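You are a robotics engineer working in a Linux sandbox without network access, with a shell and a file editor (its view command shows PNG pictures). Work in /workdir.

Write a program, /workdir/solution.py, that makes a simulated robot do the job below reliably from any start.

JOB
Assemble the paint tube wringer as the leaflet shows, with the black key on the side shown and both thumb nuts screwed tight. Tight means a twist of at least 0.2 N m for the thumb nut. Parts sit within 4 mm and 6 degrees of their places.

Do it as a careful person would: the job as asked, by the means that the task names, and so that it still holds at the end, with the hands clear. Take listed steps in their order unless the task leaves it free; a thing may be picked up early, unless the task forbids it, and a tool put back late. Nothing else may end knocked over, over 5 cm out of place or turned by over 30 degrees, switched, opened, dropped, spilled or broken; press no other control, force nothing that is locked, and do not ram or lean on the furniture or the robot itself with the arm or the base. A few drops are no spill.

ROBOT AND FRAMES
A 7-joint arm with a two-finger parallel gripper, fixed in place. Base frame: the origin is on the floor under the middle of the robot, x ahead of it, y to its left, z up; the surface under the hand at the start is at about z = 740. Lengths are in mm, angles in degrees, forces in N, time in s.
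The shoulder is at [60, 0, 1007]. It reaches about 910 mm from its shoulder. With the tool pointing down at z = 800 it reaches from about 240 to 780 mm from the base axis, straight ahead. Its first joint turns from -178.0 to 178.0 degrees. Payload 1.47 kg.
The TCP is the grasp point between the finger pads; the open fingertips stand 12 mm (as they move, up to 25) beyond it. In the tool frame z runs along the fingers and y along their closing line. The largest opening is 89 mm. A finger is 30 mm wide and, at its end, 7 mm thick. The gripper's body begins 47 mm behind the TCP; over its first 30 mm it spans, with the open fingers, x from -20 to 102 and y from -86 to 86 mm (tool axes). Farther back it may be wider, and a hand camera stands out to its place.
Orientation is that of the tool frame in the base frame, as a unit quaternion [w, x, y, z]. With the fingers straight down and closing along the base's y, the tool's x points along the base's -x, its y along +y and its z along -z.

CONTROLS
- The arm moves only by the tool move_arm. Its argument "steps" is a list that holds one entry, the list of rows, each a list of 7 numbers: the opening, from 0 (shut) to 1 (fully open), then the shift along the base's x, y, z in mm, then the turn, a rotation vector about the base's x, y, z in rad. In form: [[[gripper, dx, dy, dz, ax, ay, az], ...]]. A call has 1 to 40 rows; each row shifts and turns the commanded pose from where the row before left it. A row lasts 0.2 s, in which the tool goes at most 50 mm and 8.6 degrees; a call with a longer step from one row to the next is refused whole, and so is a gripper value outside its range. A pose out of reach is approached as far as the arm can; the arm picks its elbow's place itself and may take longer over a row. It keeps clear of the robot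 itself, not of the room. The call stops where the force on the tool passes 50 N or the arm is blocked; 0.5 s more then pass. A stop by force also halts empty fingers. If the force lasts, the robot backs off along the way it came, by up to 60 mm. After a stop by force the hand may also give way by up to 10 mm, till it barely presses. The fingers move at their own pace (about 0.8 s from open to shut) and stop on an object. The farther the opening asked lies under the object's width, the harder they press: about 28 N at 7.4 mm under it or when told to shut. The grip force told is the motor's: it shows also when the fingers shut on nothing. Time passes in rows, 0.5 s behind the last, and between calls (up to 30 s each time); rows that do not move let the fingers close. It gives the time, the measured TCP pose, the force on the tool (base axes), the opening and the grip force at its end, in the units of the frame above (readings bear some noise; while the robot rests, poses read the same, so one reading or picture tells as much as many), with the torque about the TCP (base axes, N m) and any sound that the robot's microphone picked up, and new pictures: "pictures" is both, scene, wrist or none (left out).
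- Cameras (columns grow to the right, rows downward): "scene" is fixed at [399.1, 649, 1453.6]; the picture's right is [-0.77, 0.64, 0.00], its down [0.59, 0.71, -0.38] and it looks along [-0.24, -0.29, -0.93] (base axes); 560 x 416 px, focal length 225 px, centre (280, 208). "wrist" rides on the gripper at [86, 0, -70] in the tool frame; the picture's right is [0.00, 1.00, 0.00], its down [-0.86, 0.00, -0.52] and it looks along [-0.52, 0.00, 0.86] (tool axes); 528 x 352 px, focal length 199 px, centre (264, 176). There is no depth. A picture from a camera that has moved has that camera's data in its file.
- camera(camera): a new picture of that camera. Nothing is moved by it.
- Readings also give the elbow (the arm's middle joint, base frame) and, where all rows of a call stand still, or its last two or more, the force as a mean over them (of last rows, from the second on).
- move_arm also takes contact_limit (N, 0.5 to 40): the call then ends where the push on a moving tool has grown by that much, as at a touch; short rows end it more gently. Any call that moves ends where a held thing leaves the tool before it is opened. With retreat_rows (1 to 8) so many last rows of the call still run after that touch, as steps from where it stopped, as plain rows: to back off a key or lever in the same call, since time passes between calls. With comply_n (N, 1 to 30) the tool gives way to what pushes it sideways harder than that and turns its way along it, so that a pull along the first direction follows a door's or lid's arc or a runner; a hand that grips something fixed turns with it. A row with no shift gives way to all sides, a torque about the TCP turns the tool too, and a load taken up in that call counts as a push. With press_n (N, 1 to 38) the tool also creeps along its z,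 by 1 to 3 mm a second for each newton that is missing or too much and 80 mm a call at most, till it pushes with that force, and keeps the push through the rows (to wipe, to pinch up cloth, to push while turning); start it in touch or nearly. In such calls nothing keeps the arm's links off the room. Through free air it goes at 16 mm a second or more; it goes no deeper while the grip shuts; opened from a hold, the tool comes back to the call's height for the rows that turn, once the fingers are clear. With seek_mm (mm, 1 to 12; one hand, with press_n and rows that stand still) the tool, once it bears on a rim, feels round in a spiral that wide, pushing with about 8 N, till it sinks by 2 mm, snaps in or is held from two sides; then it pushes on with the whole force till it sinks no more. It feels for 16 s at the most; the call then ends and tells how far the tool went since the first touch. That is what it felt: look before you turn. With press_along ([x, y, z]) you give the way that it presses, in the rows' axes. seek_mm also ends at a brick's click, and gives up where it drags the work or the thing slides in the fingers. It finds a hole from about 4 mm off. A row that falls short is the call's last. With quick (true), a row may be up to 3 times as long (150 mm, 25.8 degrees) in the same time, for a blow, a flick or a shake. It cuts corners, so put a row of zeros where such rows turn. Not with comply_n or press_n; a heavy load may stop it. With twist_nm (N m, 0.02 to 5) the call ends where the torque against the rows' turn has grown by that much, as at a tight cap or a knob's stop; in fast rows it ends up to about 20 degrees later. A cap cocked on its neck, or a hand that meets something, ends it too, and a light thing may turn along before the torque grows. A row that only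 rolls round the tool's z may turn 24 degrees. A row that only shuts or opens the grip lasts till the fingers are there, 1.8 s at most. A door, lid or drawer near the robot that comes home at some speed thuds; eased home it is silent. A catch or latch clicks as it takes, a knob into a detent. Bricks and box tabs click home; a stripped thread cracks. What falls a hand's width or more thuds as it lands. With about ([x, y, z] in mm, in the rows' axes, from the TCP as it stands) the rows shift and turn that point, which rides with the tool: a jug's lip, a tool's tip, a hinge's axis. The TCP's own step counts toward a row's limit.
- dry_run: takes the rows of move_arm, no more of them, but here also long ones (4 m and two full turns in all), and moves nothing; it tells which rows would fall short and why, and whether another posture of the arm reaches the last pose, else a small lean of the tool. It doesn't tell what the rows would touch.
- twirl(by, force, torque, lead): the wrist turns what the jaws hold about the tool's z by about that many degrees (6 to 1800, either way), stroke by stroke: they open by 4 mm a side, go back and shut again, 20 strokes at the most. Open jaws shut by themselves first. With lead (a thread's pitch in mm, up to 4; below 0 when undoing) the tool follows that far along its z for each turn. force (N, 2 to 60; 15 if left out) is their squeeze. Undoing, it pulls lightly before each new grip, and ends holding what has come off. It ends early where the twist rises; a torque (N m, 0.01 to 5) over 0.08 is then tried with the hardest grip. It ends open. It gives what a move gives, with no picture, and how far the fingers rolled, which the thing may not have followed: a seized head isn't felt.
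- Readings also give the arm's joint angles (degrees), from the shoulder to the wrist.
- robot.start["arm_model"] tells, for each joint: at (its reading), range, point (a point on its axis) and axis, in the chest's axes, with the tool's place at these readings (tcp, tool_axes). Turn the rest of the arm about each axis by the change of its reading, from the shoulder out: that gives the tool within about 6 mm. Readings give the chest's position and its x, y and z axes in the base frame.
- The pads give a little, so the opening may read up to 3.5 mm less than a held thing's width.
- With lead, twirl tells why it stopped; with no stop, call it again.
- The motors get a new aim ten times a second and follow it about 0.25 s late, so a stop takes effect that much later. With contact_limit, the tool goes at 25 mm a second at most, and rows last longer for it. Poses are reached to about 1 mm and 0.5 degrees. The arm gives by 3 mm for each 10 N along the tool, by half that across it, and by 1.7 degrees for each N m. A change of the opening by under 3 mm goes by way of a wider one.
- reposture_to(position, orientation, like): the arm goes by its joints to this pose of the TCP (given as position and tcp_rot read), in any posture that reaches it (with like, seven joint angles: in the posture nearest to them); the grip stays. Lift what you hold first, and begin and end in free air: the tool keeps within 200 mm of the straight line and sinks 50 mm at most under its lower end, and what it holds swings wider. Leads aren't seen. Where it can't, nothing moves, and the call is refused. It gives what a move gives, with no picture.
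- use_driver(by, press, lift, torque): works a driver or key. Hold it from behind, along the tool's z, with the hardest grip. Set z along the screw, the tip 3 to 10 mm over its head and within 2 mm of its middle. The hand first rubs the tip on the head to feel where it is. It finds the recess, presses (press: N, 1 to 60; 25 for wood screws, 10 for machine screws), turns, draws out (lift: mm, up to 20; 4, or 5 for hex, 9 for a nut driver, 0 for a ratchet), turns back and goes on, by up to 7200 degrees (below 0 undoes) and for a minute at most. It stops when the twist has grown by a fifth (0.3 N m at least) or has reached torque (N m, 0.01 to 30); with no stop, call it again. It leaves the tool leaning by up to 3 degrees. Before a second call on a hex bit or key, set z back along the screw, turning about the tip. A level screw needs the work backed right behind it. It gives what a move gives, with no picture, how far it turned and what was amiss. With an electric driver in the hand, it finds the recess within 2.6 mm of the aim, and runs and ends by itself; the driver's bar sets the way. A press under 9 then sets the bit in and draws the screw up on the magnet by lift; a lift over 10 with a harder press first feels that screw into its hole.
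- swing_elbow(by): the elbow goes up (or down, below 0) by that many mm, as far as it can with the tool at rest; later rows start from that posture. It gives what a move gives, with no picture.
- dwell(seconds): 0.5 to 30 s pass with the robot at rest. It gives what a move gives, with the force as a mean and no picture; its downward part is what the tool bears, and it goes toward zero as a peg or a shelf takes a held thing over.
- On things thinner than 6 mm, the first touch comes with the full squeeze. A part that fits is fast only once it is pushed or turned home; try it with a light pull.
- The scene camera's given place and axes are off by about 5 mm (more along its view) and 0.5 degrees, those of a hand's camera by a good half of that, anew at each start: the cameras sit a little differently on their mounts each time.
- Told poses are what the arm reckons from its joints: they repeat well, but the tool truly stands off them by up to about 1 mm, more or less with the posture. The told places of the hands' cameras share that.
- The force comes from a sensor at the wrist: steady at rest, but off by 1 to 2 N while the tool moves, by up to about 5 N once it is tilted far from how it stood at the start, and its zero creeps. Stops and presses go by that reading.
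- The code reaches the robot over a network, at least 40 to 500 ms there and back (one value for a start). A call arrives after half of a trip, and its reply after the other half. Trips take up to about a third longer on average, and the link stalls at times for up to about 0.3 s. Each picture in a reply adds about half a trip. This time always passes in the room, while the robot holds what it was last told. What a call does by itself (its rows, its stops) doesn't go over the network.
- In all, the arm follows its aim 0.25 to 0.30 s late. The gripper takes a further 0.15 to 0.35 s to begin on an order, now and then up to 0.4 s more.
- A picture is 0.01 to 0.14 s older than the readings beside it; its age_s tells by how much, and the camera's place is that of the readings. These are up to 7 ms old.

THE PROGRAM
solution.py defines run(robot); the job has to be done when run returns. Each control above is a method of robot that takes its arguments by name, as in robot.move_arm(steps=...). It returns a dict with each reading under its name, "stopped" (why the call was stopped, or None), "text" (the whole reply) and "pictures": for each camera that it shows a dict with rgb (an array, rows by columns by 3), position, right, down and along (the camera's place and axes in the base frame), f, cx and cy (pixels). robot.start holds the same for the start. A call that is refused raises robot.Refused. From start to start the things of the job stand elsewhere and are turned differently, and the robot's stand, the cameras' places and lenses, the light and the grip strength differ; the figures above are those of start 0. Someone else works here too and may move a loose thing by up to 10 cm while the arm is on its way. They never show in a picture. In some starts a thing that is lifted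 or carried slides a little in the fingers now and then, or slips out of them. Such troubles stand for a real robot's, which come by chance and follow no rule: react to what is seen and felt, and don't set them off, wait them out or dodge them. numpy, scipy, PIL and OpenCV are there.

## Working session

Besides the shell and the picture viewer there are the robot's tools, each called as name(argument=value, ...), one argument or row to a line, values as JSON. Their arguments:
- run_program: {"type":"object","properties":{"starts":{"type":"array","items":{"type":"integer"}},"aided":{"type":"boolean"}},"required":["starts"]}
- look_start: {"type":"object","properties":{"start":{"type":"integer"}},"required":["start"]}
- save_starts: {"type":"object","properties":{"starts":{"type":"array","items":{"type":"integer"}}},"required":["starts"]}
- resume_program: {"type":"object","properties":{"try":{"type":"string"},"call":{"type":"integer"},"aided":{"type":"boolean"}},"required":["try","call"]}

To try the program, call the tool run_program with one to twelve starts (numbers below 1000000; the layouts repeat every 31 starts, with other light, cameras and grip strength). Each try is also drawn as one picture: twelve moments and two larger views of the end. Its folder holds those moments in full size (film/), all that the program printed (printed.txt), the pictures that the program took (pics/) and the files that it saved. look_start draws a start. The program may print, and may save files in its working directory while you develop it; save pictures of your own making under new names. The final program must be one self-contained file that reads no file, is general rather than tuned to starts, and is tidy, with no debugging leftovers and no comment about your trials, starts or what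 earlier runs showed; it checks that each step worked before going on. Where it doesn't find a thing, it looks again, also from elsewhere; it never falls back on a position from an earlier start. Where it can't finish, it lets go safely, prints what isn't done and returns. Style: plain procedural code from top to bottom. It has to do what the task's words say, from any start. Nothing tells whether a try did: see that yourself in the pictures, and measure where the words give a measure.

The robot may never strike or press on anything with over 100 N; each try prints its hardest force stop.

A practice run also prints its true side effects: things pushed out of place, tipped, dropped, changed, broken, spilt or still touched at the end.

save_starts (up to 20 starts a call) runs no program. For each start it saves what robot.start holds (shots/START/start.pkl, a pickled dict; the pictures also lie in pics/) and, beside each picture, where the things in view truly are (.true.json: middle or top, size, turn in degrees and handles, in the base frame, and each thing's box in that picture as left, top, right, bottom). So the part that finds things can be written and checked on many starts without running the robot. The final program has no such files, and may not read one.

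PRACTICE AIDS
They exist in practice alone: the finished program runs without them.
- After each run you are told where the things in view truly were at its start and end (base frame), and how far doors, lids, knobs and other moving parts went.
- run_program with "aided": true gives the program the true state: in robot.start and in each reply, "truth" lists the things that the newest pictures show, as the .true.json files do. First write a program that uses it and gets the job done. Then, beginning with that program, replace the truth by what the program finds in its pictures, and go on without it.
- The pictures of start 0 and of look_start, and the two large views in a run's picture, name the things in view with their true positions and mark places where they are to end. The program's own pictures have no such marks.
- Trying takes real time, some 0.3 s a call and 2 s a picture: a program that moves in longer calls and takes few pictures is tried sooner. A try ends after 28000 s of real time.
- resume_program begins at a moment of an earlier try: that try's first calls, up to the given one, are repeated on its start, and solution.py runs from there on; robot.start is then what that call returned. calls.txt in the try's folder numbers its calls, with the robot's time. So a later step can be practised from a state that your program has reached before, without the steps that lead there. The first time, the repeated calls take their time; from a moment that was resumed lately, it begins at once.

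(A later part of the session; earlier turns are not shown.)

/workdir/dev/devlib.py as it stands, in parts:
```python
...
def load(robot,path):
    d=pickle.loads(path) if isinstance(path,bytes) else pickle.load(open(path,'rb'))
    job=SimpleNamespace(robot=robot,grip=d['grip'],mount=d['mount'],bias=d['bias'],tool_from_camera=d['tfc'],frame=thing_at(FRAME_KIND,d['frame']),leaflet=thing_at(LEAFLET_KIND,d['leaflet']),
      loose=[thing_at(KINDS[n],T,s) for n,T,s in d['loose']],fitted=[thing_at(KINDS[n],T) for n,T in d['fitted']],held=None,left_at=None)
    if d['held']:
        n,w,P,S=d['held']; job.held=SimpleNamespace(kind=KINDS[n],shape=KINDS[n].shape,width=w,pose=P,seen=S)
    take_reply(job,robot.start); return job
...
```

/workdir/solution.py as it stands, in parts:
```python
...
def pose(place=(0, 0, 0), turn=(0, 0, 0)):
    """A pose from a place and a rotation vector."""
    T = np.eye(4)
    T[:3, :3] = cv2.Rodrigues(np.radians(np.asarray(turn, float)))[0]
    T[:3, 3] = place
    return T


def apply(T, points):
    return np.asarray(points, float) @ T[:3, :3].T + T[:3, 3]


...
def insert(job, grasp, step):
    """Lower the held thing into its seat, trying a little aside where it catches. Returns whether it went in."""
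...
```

View /workdir/dev/a.png

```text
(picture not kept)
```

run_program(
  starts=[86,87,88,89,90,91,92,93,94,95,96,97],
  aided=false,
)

```text
start 86: the program ran to its end; ended at 876 s after 324 calls; force stops 0; side effects: none; picture: runs/039_start86/film.png
truly, at the start (base frame, mm): rimmed roller middle [120.0, 475.0, 767.0], turned -15.0 degrees; key roller middle [152.0, 545.0, 767.0], turned -15.0 degrees; bearing block middle [442.0, 60.0, 756.0], turned 158.0 degrees; bearing block middle [456.0, 170.0, 756.0], turned -105.0 degrees; bridge plate middle [343.0, 221.0, 752.0], turned -148.0 degrees; thumb nut middle [227.0, 371.0, 747.0], turned 105.0 degrees; thumb nut middle [550.0, 386.0, 747.0], turned -38.0 degrees
truly, at the end (base frame, mm): rimmed roller middle [370.0, 405.0, 775.0], turned -45.0 degrees; key roller middle [379.0, 396.0, 801.0], turned -45.0 degrees; bridge plate middle [370.0, 406.0, 852.0], turned -45.0 degrees; thumb nut middle [393.0, 358.0, 853.0], turned 69.0 degrees; thumb nut middle [346.0, 453.0, 853.0], turned -43.0 degrees; roller cradle middle [130.0, 512.0, 754.0], turned -15.0 degrees; leaflet middle [551.0, 665.0, 873.0], turned -48.0 degrees; lake canvas middle [51.0, 710.0, 751.0], turned 45.0 degrees; mountain canvas middle [109.0, 768.0, 751.0], turned -135.0 degrees; cloud canvas middle [-7.0, 652.0, 751.0], turned -45.0 degrees
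The thumb nut is not in the fingers; looking for it again.
A thumb nut is down on the plate and stands a twist of 0.30 N m.
A thumb nut is down on the plate and stands a twist of 0.30 N m.
The wringer is assembled and both thumb nuts are tight.

start 87: the program ran to its end; ended at 852 s after 346 calls; force stops 0; side effects: none; picture: runs/039_start87/film.png
truly, at the start (base frame, mm): rimmed roller middle [30.0, 611.0, 767.0], turned -21.0 degrees; key roller middle [70.0, 677.0, 767.0], turned -21.0 degrees; bearing block middle [285.0, 350.0, 756.0], turned 95.0 degrees; bearing block middle [377.0, 275.0, 756.0], turned 141.0 degrees; bridge plate middle [416.0, 340.0, 752.0], turned 144.0 degrees; thumb nut middle [362.0, 546.0, 747.0], turned -177.0 degrees; thumb nut middle [139.0, 420.0, 747.0], turned 86.0 degrees; roller cradle middle [44.0, 646.0, 754.0], turned -21.0 degrees
truly, at the end (base frame, mm): rimmed roller middle [264.0, 511.0, 775.0], turned -45.0 degrees; key roller middle [272.0, 503.0, 801.0], turned -45.0 degrees; bridge plate middle [262.0, 512.0, 852.0], turned 135.0 degrees; thumb nut middle [287.0, 464.0, 853.0], turned 159.0 degrees; thumb nut middle [240.0, 559.0, 853.0], turned 62.0 degrees; leaflet middle [385.0, 766.0, 873.0], turned -55.0 degrees; roller cradle middle [44.0, 646.0, 754.0], turned -21.0 degrees; lake canvas middle [-55.0, 816.0, 751.0], turned 45.0 degrees; mountain canvas middle [2.0, 874.0, 751.0], turned -135.0 degrees; cloud canvas middle [-113.0, 758.0, 751.0], turned -45.0 degrees
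A thumb nut is down on the plate and stands a twist of 0.23 N m.
A thumb nut is down on the plate and stands a twist of 0.23 N m.
The wringer is assembled and both thumb nuts are tight.

start 88: the program ran to its end; ended at 800 s after 350 calls; force stops 0; side effects: none; picture: runs/039_start88/film.png
truly, at the start (base frame, mm): rimmed roller middle [106.0, 699.0, 767.0], turned -69.0 degrees; key roller middle [182.0, 715.0, 767.0], turned -69.0 degrees; bearing block middle [192.0, 369.0, 756.0], turned 49.0 degrees; bearing block middle [361.0, 652.0, 756.0], turned 11.0 degrees; bridge plate middle [430.0, 437.0, 752.0], turned -161.0 degrees; thumb nut middle [270.0, 426.0, 747.0], turned 161.0 degrees; thumb nut middle [376.0, 510.0, 747.0], turned 125.0 degrees
truly, at the end (base frame, mm): rimmed roller middle [263.0, 582.0, 775.0], turned -45.0 degrees; key roller middle [274.0, 573.0, 801.0], turned -45.0 degrees; bridge plate middle [262.0, 582.0, 852.0], turned 135.0 degrees; thumb nut middle [240.0, 629.0, 853.0], turned 150.0 degrees; thumb nut middle [287.0, 535.0, 853.0], turned 116.0 degrees; roller cradle middle [141.0, 713.0, 754.0], turned -69.0 degrees; leaflet middle [512.0, 777.0, 873.0], turned -40.0 degrees; lake canvas middle [-56.0, 887.0, 751.0], turned 45.0 degrees; mountain canvas middle [2.0, 945.0, 751.0], turned -135.0 degrees; cloud canvas middle [-113.0, 829.0, 751.0], turned -45.0 degrees
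A thumb nut is down on the plate and stands a twist of 0.30 N m.
The thumb nut is not in the fingers; looking for it again.
A thumb nut is down on the plate and stands a twist of 0.26 N m.
The wringer is assembled and both thumb nuts are tight.

start 89: the program ran to its end; ended at 843 s after 363 calls; force stops 0; side effects: none; picture: runs/039_start89/film.png
truly, at the start (base frame, mm): rimmed roller middle [269.0, 586.0, 767.0], turned -40.0 degrees; key roller middle [327.0, 636.0, 767.0], turned -40.0 degrees; bearing block middle [590.0, 188.0, 756.0], turned -18.0 degrees; bearing block middle [507.0, 666.0, 756.0], turned -111.0 degrees; bridge plate middle [636.0, 282.0, 752.0], turned 135.0 degrees; thumb nut middle [378.0, 312.0, 747.0], turned 38.0 degrees; thumb nut middle [599.0, 425.0, 747.0], turned -82.0 degrees
truly, at the end (base frame, mm): rimmed roller middle [440.0, 476.0, 775.0], turned -45.0 degrees; key roller middle [449.0, 467.0, 801.0], turned -45.0 degrees; bearing block middle [405.0, 512.0, 822.0], turned -45.0 degrees; bridge plate middle [440.0, 476.0, 852.0], turned 135.0 degrees; thumb nut middle [417.0, 523.0, 853.0], turned 34.0 degrees; thumb nut middle [464.0, 429.0, 853.0], turned -91.0 degrees; roller cradle middle [293.0, 615.0, 754.0], turned -40.0 degrees; leaflet middle [631.0, 738.0, 873.0], turned -47.0 degrees; lake canvas middle [121.0, 781.0, 751.0], turned 45.0 degrees; mountain canvas middle [179.0, 839.0, 751.0], turned -135.0 degrees; cloud canvas middle [63.0, 723.0, 751.0], turned -45.0 degrees
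A thumb nut is down on the plate and stands a twist of 0.26 N m.
A thumb nut is down on the plate and stands a twist of 0.26 N m.
The wringer is assembled and both thumb nuts are tight.

start 90: the program ran to its end; ended at 739 s after 343 calls; force stops 0; side effects: none; picture: runs/039_start90/film.png
truly, at the start (base frame, mm): rimmed roller middle [655.0, 346.0, 767.0], turned -111.0 degrees; key roller middle [721.0, 306.0, 767.0], turned -111.0 degrees; bearing block middle [591.0, 17.0, 756.0], turned -126.0 degrees; bearing block middle [711.0, 6.0, 756.0], turned 149.0 degrees; bridge plate middle [479.0, 231.0, 752.0], turned -108.0 degrees; thumb nut middle [720.0, -77.0, 747.0], turned 58.0 degrees; thumb nut middle [750.0, 103.0, 747.0], turned 148.0 degrees
truly, at the end (base frame, mm): rimmed roller middle [648.0, 174.0, 775.0], turned -90.0 degrees; key roller middle [648.0, 162.0, 801.0], turned -90.0 degrees; bearing block middle [648.0, 225.0, 822.0], turned 90.0 degrees; bridge plate middle [647.0, 176.0, 852.0], turned -90.0 degrees; thumb nut middle [665.0, 225.0, 853.0], turned 64.0 degrees; thumb nut middle [631.0, 125.0, 853.0], turned 123.0 degrees; roller cradle middle [690.0, 332.0, 754.0], turned -111.0 degrees; leaflet middle [972.0, 235.0, 873.0], turned -94.0 degrees; lake canvas middle [638.0, 616.0, 751.0], turned 0.0 degrees; mountain canvas middle [720.0, 616.0, 751.0], turned 180.0 degrees; cloud canvas middle [556.0, 616.0, 751.0], turned -90.0 degrees
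A thumb nut is down on the plate and stands a twist of 0.30 N m.
A thumb nut is down on the plate and stands a twist of 0.30 N m.
The wringer is assembled and both thumb nuts are tight.

start 91: the program ran to its end; ended at 790 s after 317 calls; force stops 0; side effects: none; picture: runs/039_start91/film.png
truly, at the start (base frame, mm): rimmed roller middle [553.0, 388.0, 767.0], turned -107.0 degrees; key roller middle [622.0, 353.0, 767.0], turned -107.0 degrees; bearing block middle [425.0, 174.0, 756.0], turned 163.0 degrees; bearing block middle [631.0, 126.0, 756.0], turned -40.0 degrees; bridge plate middle [749.0, -66.0, 752.0], turned -46.0 degrees; thumb nut middle [350.0, 95.0, 747.0], turned 63.0 degrees; thumb nut middle [428.0, 29.0, 747.0], turned -108.0 degrees; roller cradle middle [590.0, 377.0, 754.0], turned -107.0 degrees; cloud canvas middle [456.0, 566.0, 751.0], turned -90.0 degrees; lake canvas middle [538.0, 566.0, 751.0], turned 0.0 degrees; field canvas middle [456.0, 648.0, 751.0], turned 180.0 degrees; mountain canvas middle [620.0, 566.0, 751.0], turned 180.0 degrees; barn canvas middle [538.0, 648.0, 751.0], turned -90.0 degrees
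truly, at the end (base frame, mm): rimmed roller middle [548.0, 126.0, 775.0], turned -90.0 degrees; key roller middle [548.0, 113.0, 801.0], turned -90.0 degrees; bridge plate middle [548.0, 126.0, 852.0], turned -90.0 degrees; thumb nut middle [565.0, 175.0, 853.0], turned 41.0 degrees; thumb nut middle [531.0, 75.0, 853.0], turned -108.0 degrees; roller cradle middle [590.0, 377.0, 754.0], turned -107.0 degrees; leaflet middle [840.0, 238.0, 873.0], turned -88.0 degrees; lake canvas middle [538.0, 566.0, 751.0], turned 0.0 degrees; mountain canvas middle [620.0, 566.0, 751.0], turned 180.0 degrees; cloud canvas middle [456.0, 566.0, 751.0], turned -90.0 degrees
The thumb nut is not in the fingers; looking for it again.
A thumb nut is down on the plate and stands a twist of 0.30 N m.
A thumb nut is down on the plate and stands a twist of 0.30 N m.
The wringer is assembled and both thumb nuts are tight.

start 92: the program ran to its end; ended at 890 s after 362 calls; force stops 0; side effects: none; picture: runs/039_start92/film.png
truly, at the start (base frame, mm): rimmed roller middle [217.0, 595.0, 767.0], turned -43.0 degrees; key roller middle [278.0, 642.0, 767.0], turned -43.0 degrees; bearing block middle [206.0, 389.0, 756.0], turned -30.0 degrees; bearing block middle [442.0, 293.0, 756.0], turned 163.0 degrees; bridge plate middle [519.0, 377.0, 752.0], turned -61.0 degrees; thumb nut middle [379.0, 328.0, 747.0], turned 54.0 degrees; thumb nut middle [490.0, 259.0, 747.0], turned -168.0 degrees; leaflet middle [630.0, 594.0, 873.0], turned -56.0 degrees; roller cradle middle [243.0, 623.0, 754.0], turned -43.0 degrees
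truly, at the end (base frame, mm): rimmed roller middle [369.0, 476.0, 775.0], turned -46.0 degrees; key roller middle [379.0, 467.0, 801.0], turned -45.0 degrees; bridge plate middle [370.0, 476.0, 852.0], turned -45.0 degrees; thumb nut middle [393.0, 429.0, 853.0], turned 28.0 degrees; thumb nut middle [346.0, 523.0, 853.0], turned -162.0 degrees; roller cradle middle [243.0, 622.0, 754.0], turned -43.0 degrees; leaflet middle [630.0, 594.0, 873.0], turned -56.0 degrees; lake canvas middle [51.0, 781.0, 751.0], turned 45.0 degrees; mountain canvas middle [109.0, 839.0, 751.0], turned -135.0 degrees; cloud canvas middle [-7.0, 723.0, 751.0], turned -45.0 degrees
The bearing block is not in the fingers; looking for it again.
A thumb nut is down on the plate and stands a twist of 0.30 N m.
A thumb nut is down on the plate and stands a twist of 0.30 N m.
The wringer is assembled and both thumb nuts are tight.

start 93: the program ran to its end; ended at 828 s after 340 calls; force stops 0; side effects: none; picture: runs/039_start93/film.png
truly, at the start (base frame, mm): rimmed roller middle [175.0, 421.0, 767.0], turned -61.0 degrees; key roller middle [248.0, 446.0, 767.0], turned -61.0 degrees; bearing block middle [500.0, 393.0, 756.0], turned 59.0 degrees; bearing block middle [563.0, 80.0, 756.0], turned 146.0 degrees; bridge plate middle [536.0, 168.0, 752.0], turned -126.0 degrees; thumb nut middle [575.0, 369.0, 747.0], turned 88.0 degrees; thumb nut middle [408.0, 120.0, 747.0], turned -71.0 degrees; roller cradle middle [208.0, 439.0, 754.0], turned -61.0 degrees; cloud canvas middle [63.0, 581.0, 751.0], turned -45.0 degrees; lake canvas middle [121.0, 639.0, 751.0], turned 45.0 degrees; mountain canvas middle [179.0, 697.0, 751.0], turned -135.0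 degrees; field canvas middle [5.0, 639.0, 751.0], turned -135.0 degrees; barn canvas middle [63.0, 697.0, 751.0], turned -45.0 degrees; moon canvas middle [121.0, 755.0, 751.0], turned 45.0 degrees
truly, at the end (base frame, mm): rimmed roller middle [440.0, 335.0, 775.0], turned -45.0 degrees; key roller middle [450.0, 326.0, 801.0], turned -45.0 degrees; bridge plate middle [440.0, 335.0, 852.0], turned -45.0 degrees; thumb nut middle [464.0, 287.0, 853.0], turned 67.0 degrees; thumb nut middle [417.0, 382.0, 853.0], turned -61.0 degrees; roller cradle middle [209.0, 440.0, 754.0], turned -61.0 degrees; leaflet middle [667.0, 516.0, 873.0], turned -48.0 degrees; lake canvas middle [121.0, 639.0, 751.0], turned 45.0 degrees; mountain canvas middle [179.0, 697.0, 751.0], turned -135.0 degrees; cloud canvas middle [63.0, 581.0, 751.0], turned -45.0 degrees
The bearing block is not in the fingers; looking for it again.
A thumb nut is down on the plate and stands a twist of 0.23 N m.
A thumb nut is down on the plate and stands a twist of 0.23 N m.
The wringer is assembled and both thumb nuts are tight.

start 94: the program ran to its end; ended at 1054 s after 365 calls; force stops 0; side effects: none; picture: runs/039_start94/film.png
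truly, at the start (base frame, mm): rimmed roller middle [242.0, 745.0, 767.0], turned -42.0 degrees; key roller middle [303.0, 793.0, 767.0], turned -42.0 degrees; bearing block middle [267.0, 454.0, 756.0], turned -145.0 degrees; bearing block middle [381.0, 645.0, 756.0], turned 178.0 degrees; bridge plate middle [547.0, 478.0, 752.0], turned -173.0 degrees; thumb nut middle [316.0, 416.0, 747.0], turned 25.0 degrees; thumb nut middle [374.0, 480.0, 747.0], turned -117.0 degrees
truly, at the end (base frame, mm): rimmed roller middle [335.0, 582.0, 775.0], turned -45.0 degrees; key roller middle [343.0, 572.0, 801.0], turned -45.0 degrees; bridge plate middle [333.0, 582.0, 852.0], turned 135.0 degrees; thumb nut middle [311.0, 629.0, 853.0], turned 18.0 degrees; thumb nut middle [358.0, 535.0, 853.0], turned -143.0 degrees; roller cradle middle [268.0, 773.0, 754.0], turned -42.0 degrees; leaflet middle [532.0, 783.0, 873.0], turned -42.0 degrees; lake canvas middle [15.0, 887.0, 751.0], turned 45.0 degrees; mountain canvas middle [73.0, 945.0, 751.0], turned -135.0 degrees; cloud canvas middle [-43.0, 829.0, 751.0], turned -45.0 degrees
A thumb nut is down on the plate and stands a twist of 0.26 N m.
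A thumb nut is down on the plate and stands a twist of 0.30 N m.
The wringer is assembled and both thumb nuts are tight.

start 95: the program ran to its end; ended at 980 s after 361 calls; force stops 0; side effects: none; picture: runs/039_start95/film.png
truly, at the start (base frame, mm): rimmed roller middle [105.0, 436.0, 767.0], turned -41.0 degrees; key roller middle [165.0, 484.0, 767.0], turned -41.0 degrees; bearing block middle [476.0, 209.0, 756.0], turned 118.0 degrees; bearing block middle [417.0, 496.0, 756.0], turned 122.0 degrees; bridge plate middle [445.0, 309.0, 752.0], turned -146.0 degrees; thumb nut middle [346.0, 210.0, 747.0], turned -144.0 degrees; thumb nut middle [485.0, 414.0, 747.0], turned -158.0 degrees; roller cradle middle [130.0, 464.0, 754.0], turned -41.0 degrees
truly, at the end (base frame, mm): rimmed roller middle [334.0, 440.0, 775.0], turned -45.0 degrees; key roller middle [343.0, 432.0, 801.0], turned -45.0 degrees; bearing block middle [299.0, 477.0, 822.0], turned -45.0 degrees; bridge plate middle [334.0, 441.0, 852.0], turned -45.0 degrees; thumb nut middle [311.0, 488.0, 853.0], turned -137.0 degrees; thumb nut middle [358.0, 393.0, 853.0], turned -168.0 degrees; roller cradle middle [130.0, 464.0, 754.0], turned -41.0 degrees; leaflet middle [477.0, 730.0, 873.0], turned -52.0 degrees; lake canvas middle [15.0, 745.0, 751.0], turned 45.0 degrees; mountain canvas middle [73.0, 803.0, 751.0], turned -135.0 degrees; cloud canvas middle [-43.0, 687.0, 751.0], turned -45.0 degrees
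The bearing block is not in the fingers; looking for it again.
A thumb nut is down on the plate and stands a twist of 0.30 N m.
A thumb nut is down on the plate and stands a twist of 0.30 N m.
The wringer is assembled and both thumb nuts are tight.

start 96: the program ran to its end; ended at 864 s after 337 calls; force stops 0; side effects: none; picture: runs/039_start96/film.png
truly, at the start (base frame, mm): rimmed roller middle [81.0, 478.0, 767.0], turned -57.0 degrees; key roller middle [152.0, 508.0, 767.0], turned -57.0 degrees; bearing block middle [560.0, 281.0, 756.0], turned -101.0 degrees; bearing block middle [341.0, 594.0, 756.0], turned 76.0 degrees; bridge plate middle [415.0, 213.0, 752.0], turned 168.0 degrees; thumb nut middle [467.0, 483.0, 747.0], turned 163.0 degrees; thumb nut middle [197.0, 339.0, 747.0], turned 138.0 degrees
truly, at the end (base frame, mm): rimmed roller middle [335.0, 440.0, 775.0], turned -45.0 degrees; key roller middle [343.0, 431.0, 801.0], turned -45.0 degrees; bearing block middle [299.0, 476.0, 822.0], turned -44.0 degrees; bridge plate middle [333.0, 441.0, 852.0], turned 135.0 degrees; thumb nut middle [358.0, 393.0, 853.0], turned 139.0 degrees; thumb nut middle [311.0, 488.0, 853.0], turned 115.0 degrees; roller cradle middle [112.0, 498.0, 754.0], turned -57.0 degrees; leaflet middle [510.0, 671.0, 873.0], turned -48.0 degrees; lake canvas middle [15.0, 745.0, 751.0], turned 45.0 degrees; mountain canvas middle [73.0, 803.0, 751.0], turned -135.0 degrees; cloud canvas middle [-43.0, 687.0, 751.0], turned -45.0 degrees
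A thumb nut is down on the plate and stands a twist of 0.30 N m.
A thumb nut is down on the plate and stands a twist of 0.30 N m.
The wringer is assembled and both thumb nuts are tight.

start 97: the program ran to its end; ended at 793 s after 302 calls; force stops 0; side effects: none; picture: runs/039_start97/film.png
truly, at the start (base frame, mm): rimmed roller middle [109.0, 496.0, 767.0], turned -64.0 degrees; key roller middle [183.0, 518.0, 767.0], turned -64.0 degrees; bearing block middle [526.0, 266.0, 756.0], turned 111.0 degrees; bearing block middle [280.0, 289.0, 756.0], turned 170.0 degrees; bridge plate middle [610.0, 249.0, 752.0], turned -149.0 degrees; thumb nut middle [478.0, 294.0, 747.0], turned 15.0 degrees; thumb nut middle [382.0, 257.0, 747.0], turned 37.0 degrees
truly, at the end (base frame, mm): rimmed roller middle [369.0, 405.0, 775.0], turned -45.0 degrees; key roller middle [379.0, 396.0, 801.0], turned -45.0 degrees; bridge plate middle [370.0, 406.0, 852.0], turned -45.0 degrees; thumb nut middle [346.0, 453.0, 853.0], turned 5.0 degrees; thumb nut middle [393.0, 358.0, 853.0], turned 27.0 degrees; leaflet middle [489.0, 664.0, 873.0], turned -63.0 degrees; roller cradle middle [143.0, 513.0, 754.0], turned -64.0 degrees; lake canvas middle [51.0, 710.0, 751.0], turned 45.0 degrees; mountain canvas middle [109.0, 768.0, 751.0], turned -135.0 degrees; cloud canvas middle [-7.0, 652.0, 751.0], turned -45.0 degrees
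A thumb nut is down on the plate and stands a twist of 0.30 N m.
A thumb nut is down on the plate and stands a twist of 0.26 N m.
The wringer is assembled and both thumb nuts are tight.
```

```bash
cd /workdir; cmp solution.py runs/039_start97/solution.py && cmp solution.py runs/038_start74/solution.py && echo "solution.py is the tested version"; grep -c "not in the fingers" runs/03[89]_start*/printed.txt | awk -F: '{n+=$2; t+=($2>0)} END{print n" losses in "t" tries"}'; grep -ho "twist of [0-9.]*" runs/03[89]_start*/printed.txt | sort | uniq -c; python3 dev/v1.py 039 86:370,405,-45 87:263,512,-45 88:263,582,-45 89:440.5,476,-45 90:648,175,-90 91:548,125,-90 92:370,476,-45 93:440.5,335,-45 94:334,582,-45 95:334,441,-45 96:334,441,-45 97:370,405,-45
python3 - <<'E'
import glob,json,numpy as np,cv2,sys
sys.path.insert(0,'.'); import solution as S
L=S.pose((489,664,873),(0,0,-63))@S.pose(turn=(60,0,0))
best=None
for f in glob.glob('runs/039_start97/pics/*_wrist.json'):
    j=json.load(open(f)); q=S.apply(L,(150,-85,0))-j['position']; d=q@j['along']
    if d>50 and abs(q@j['right'])<d and -.7*d<q@j['down']<.3*d and (best is None or np.linalg.norm(q)<best[0]): best=(np.linalg.norm(q),f)
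im=cv2.imread(best[1][:-4]+'png'); print(best); cv2.imwrite('dev/b.png',cv2.resize(im,None,fx=2,fy=2,interpolation=cv2.INTER_CUBIC))
E
```

```text
solution.py is the tested version
15 losses in 12 tries
     13 twist of 0.23
     10 twist of 0.26
     25 twist of 0.30
86 ['171', '173']
87 ['193', '196']
88 ['193', '195']
89 ['220', '222']
90 ['212', '214']
91 ['166', '168']
92 ['231', '233']
93 ['185', '187']
94 ['241', '243']
95 ['237', '239']
96 ['212', '214']
97 ['164', '166']
(np.float64(235.83679615938257), 'runs/039_start97/pics/028_wrist.json')
```

View /workdir/dev/a.png

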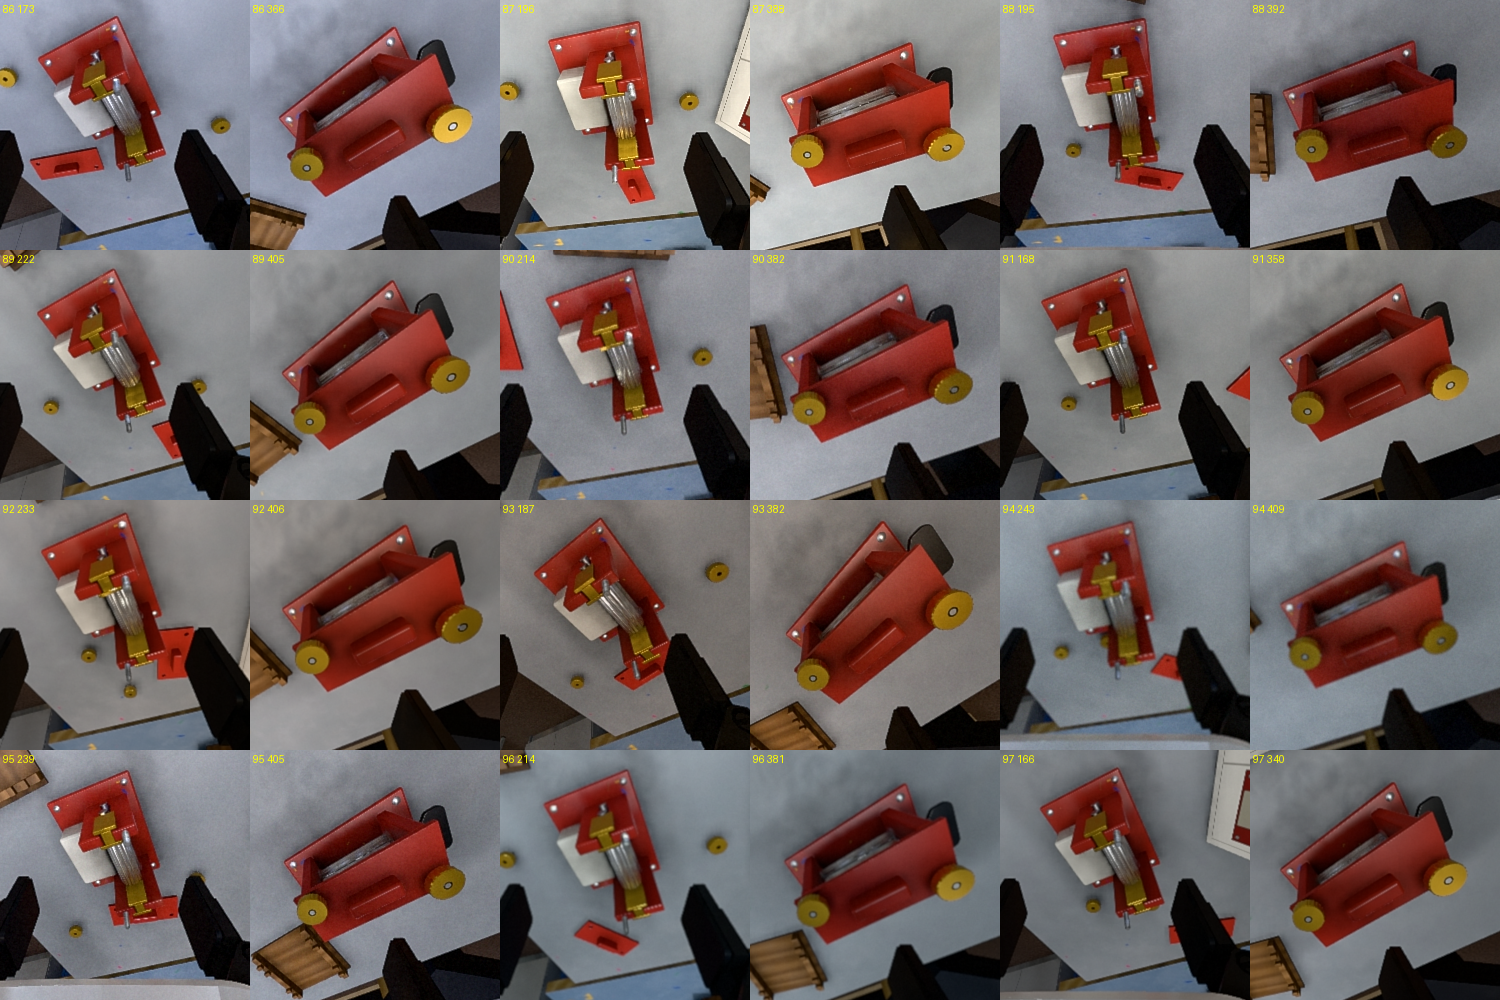

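View /workdir/dev/b.png

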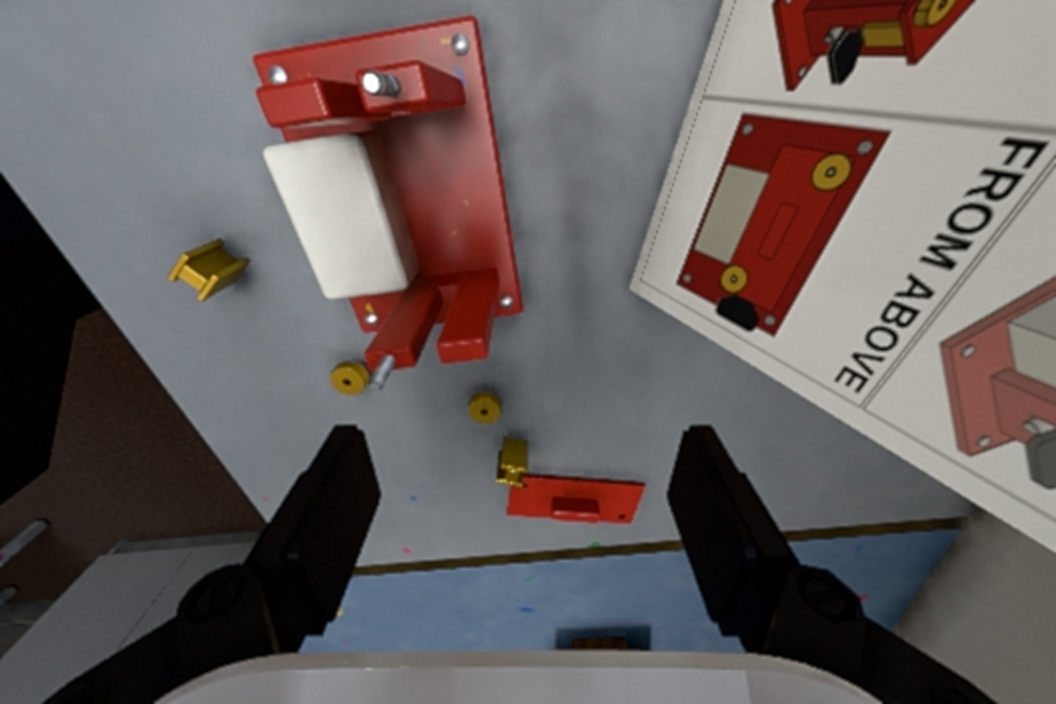

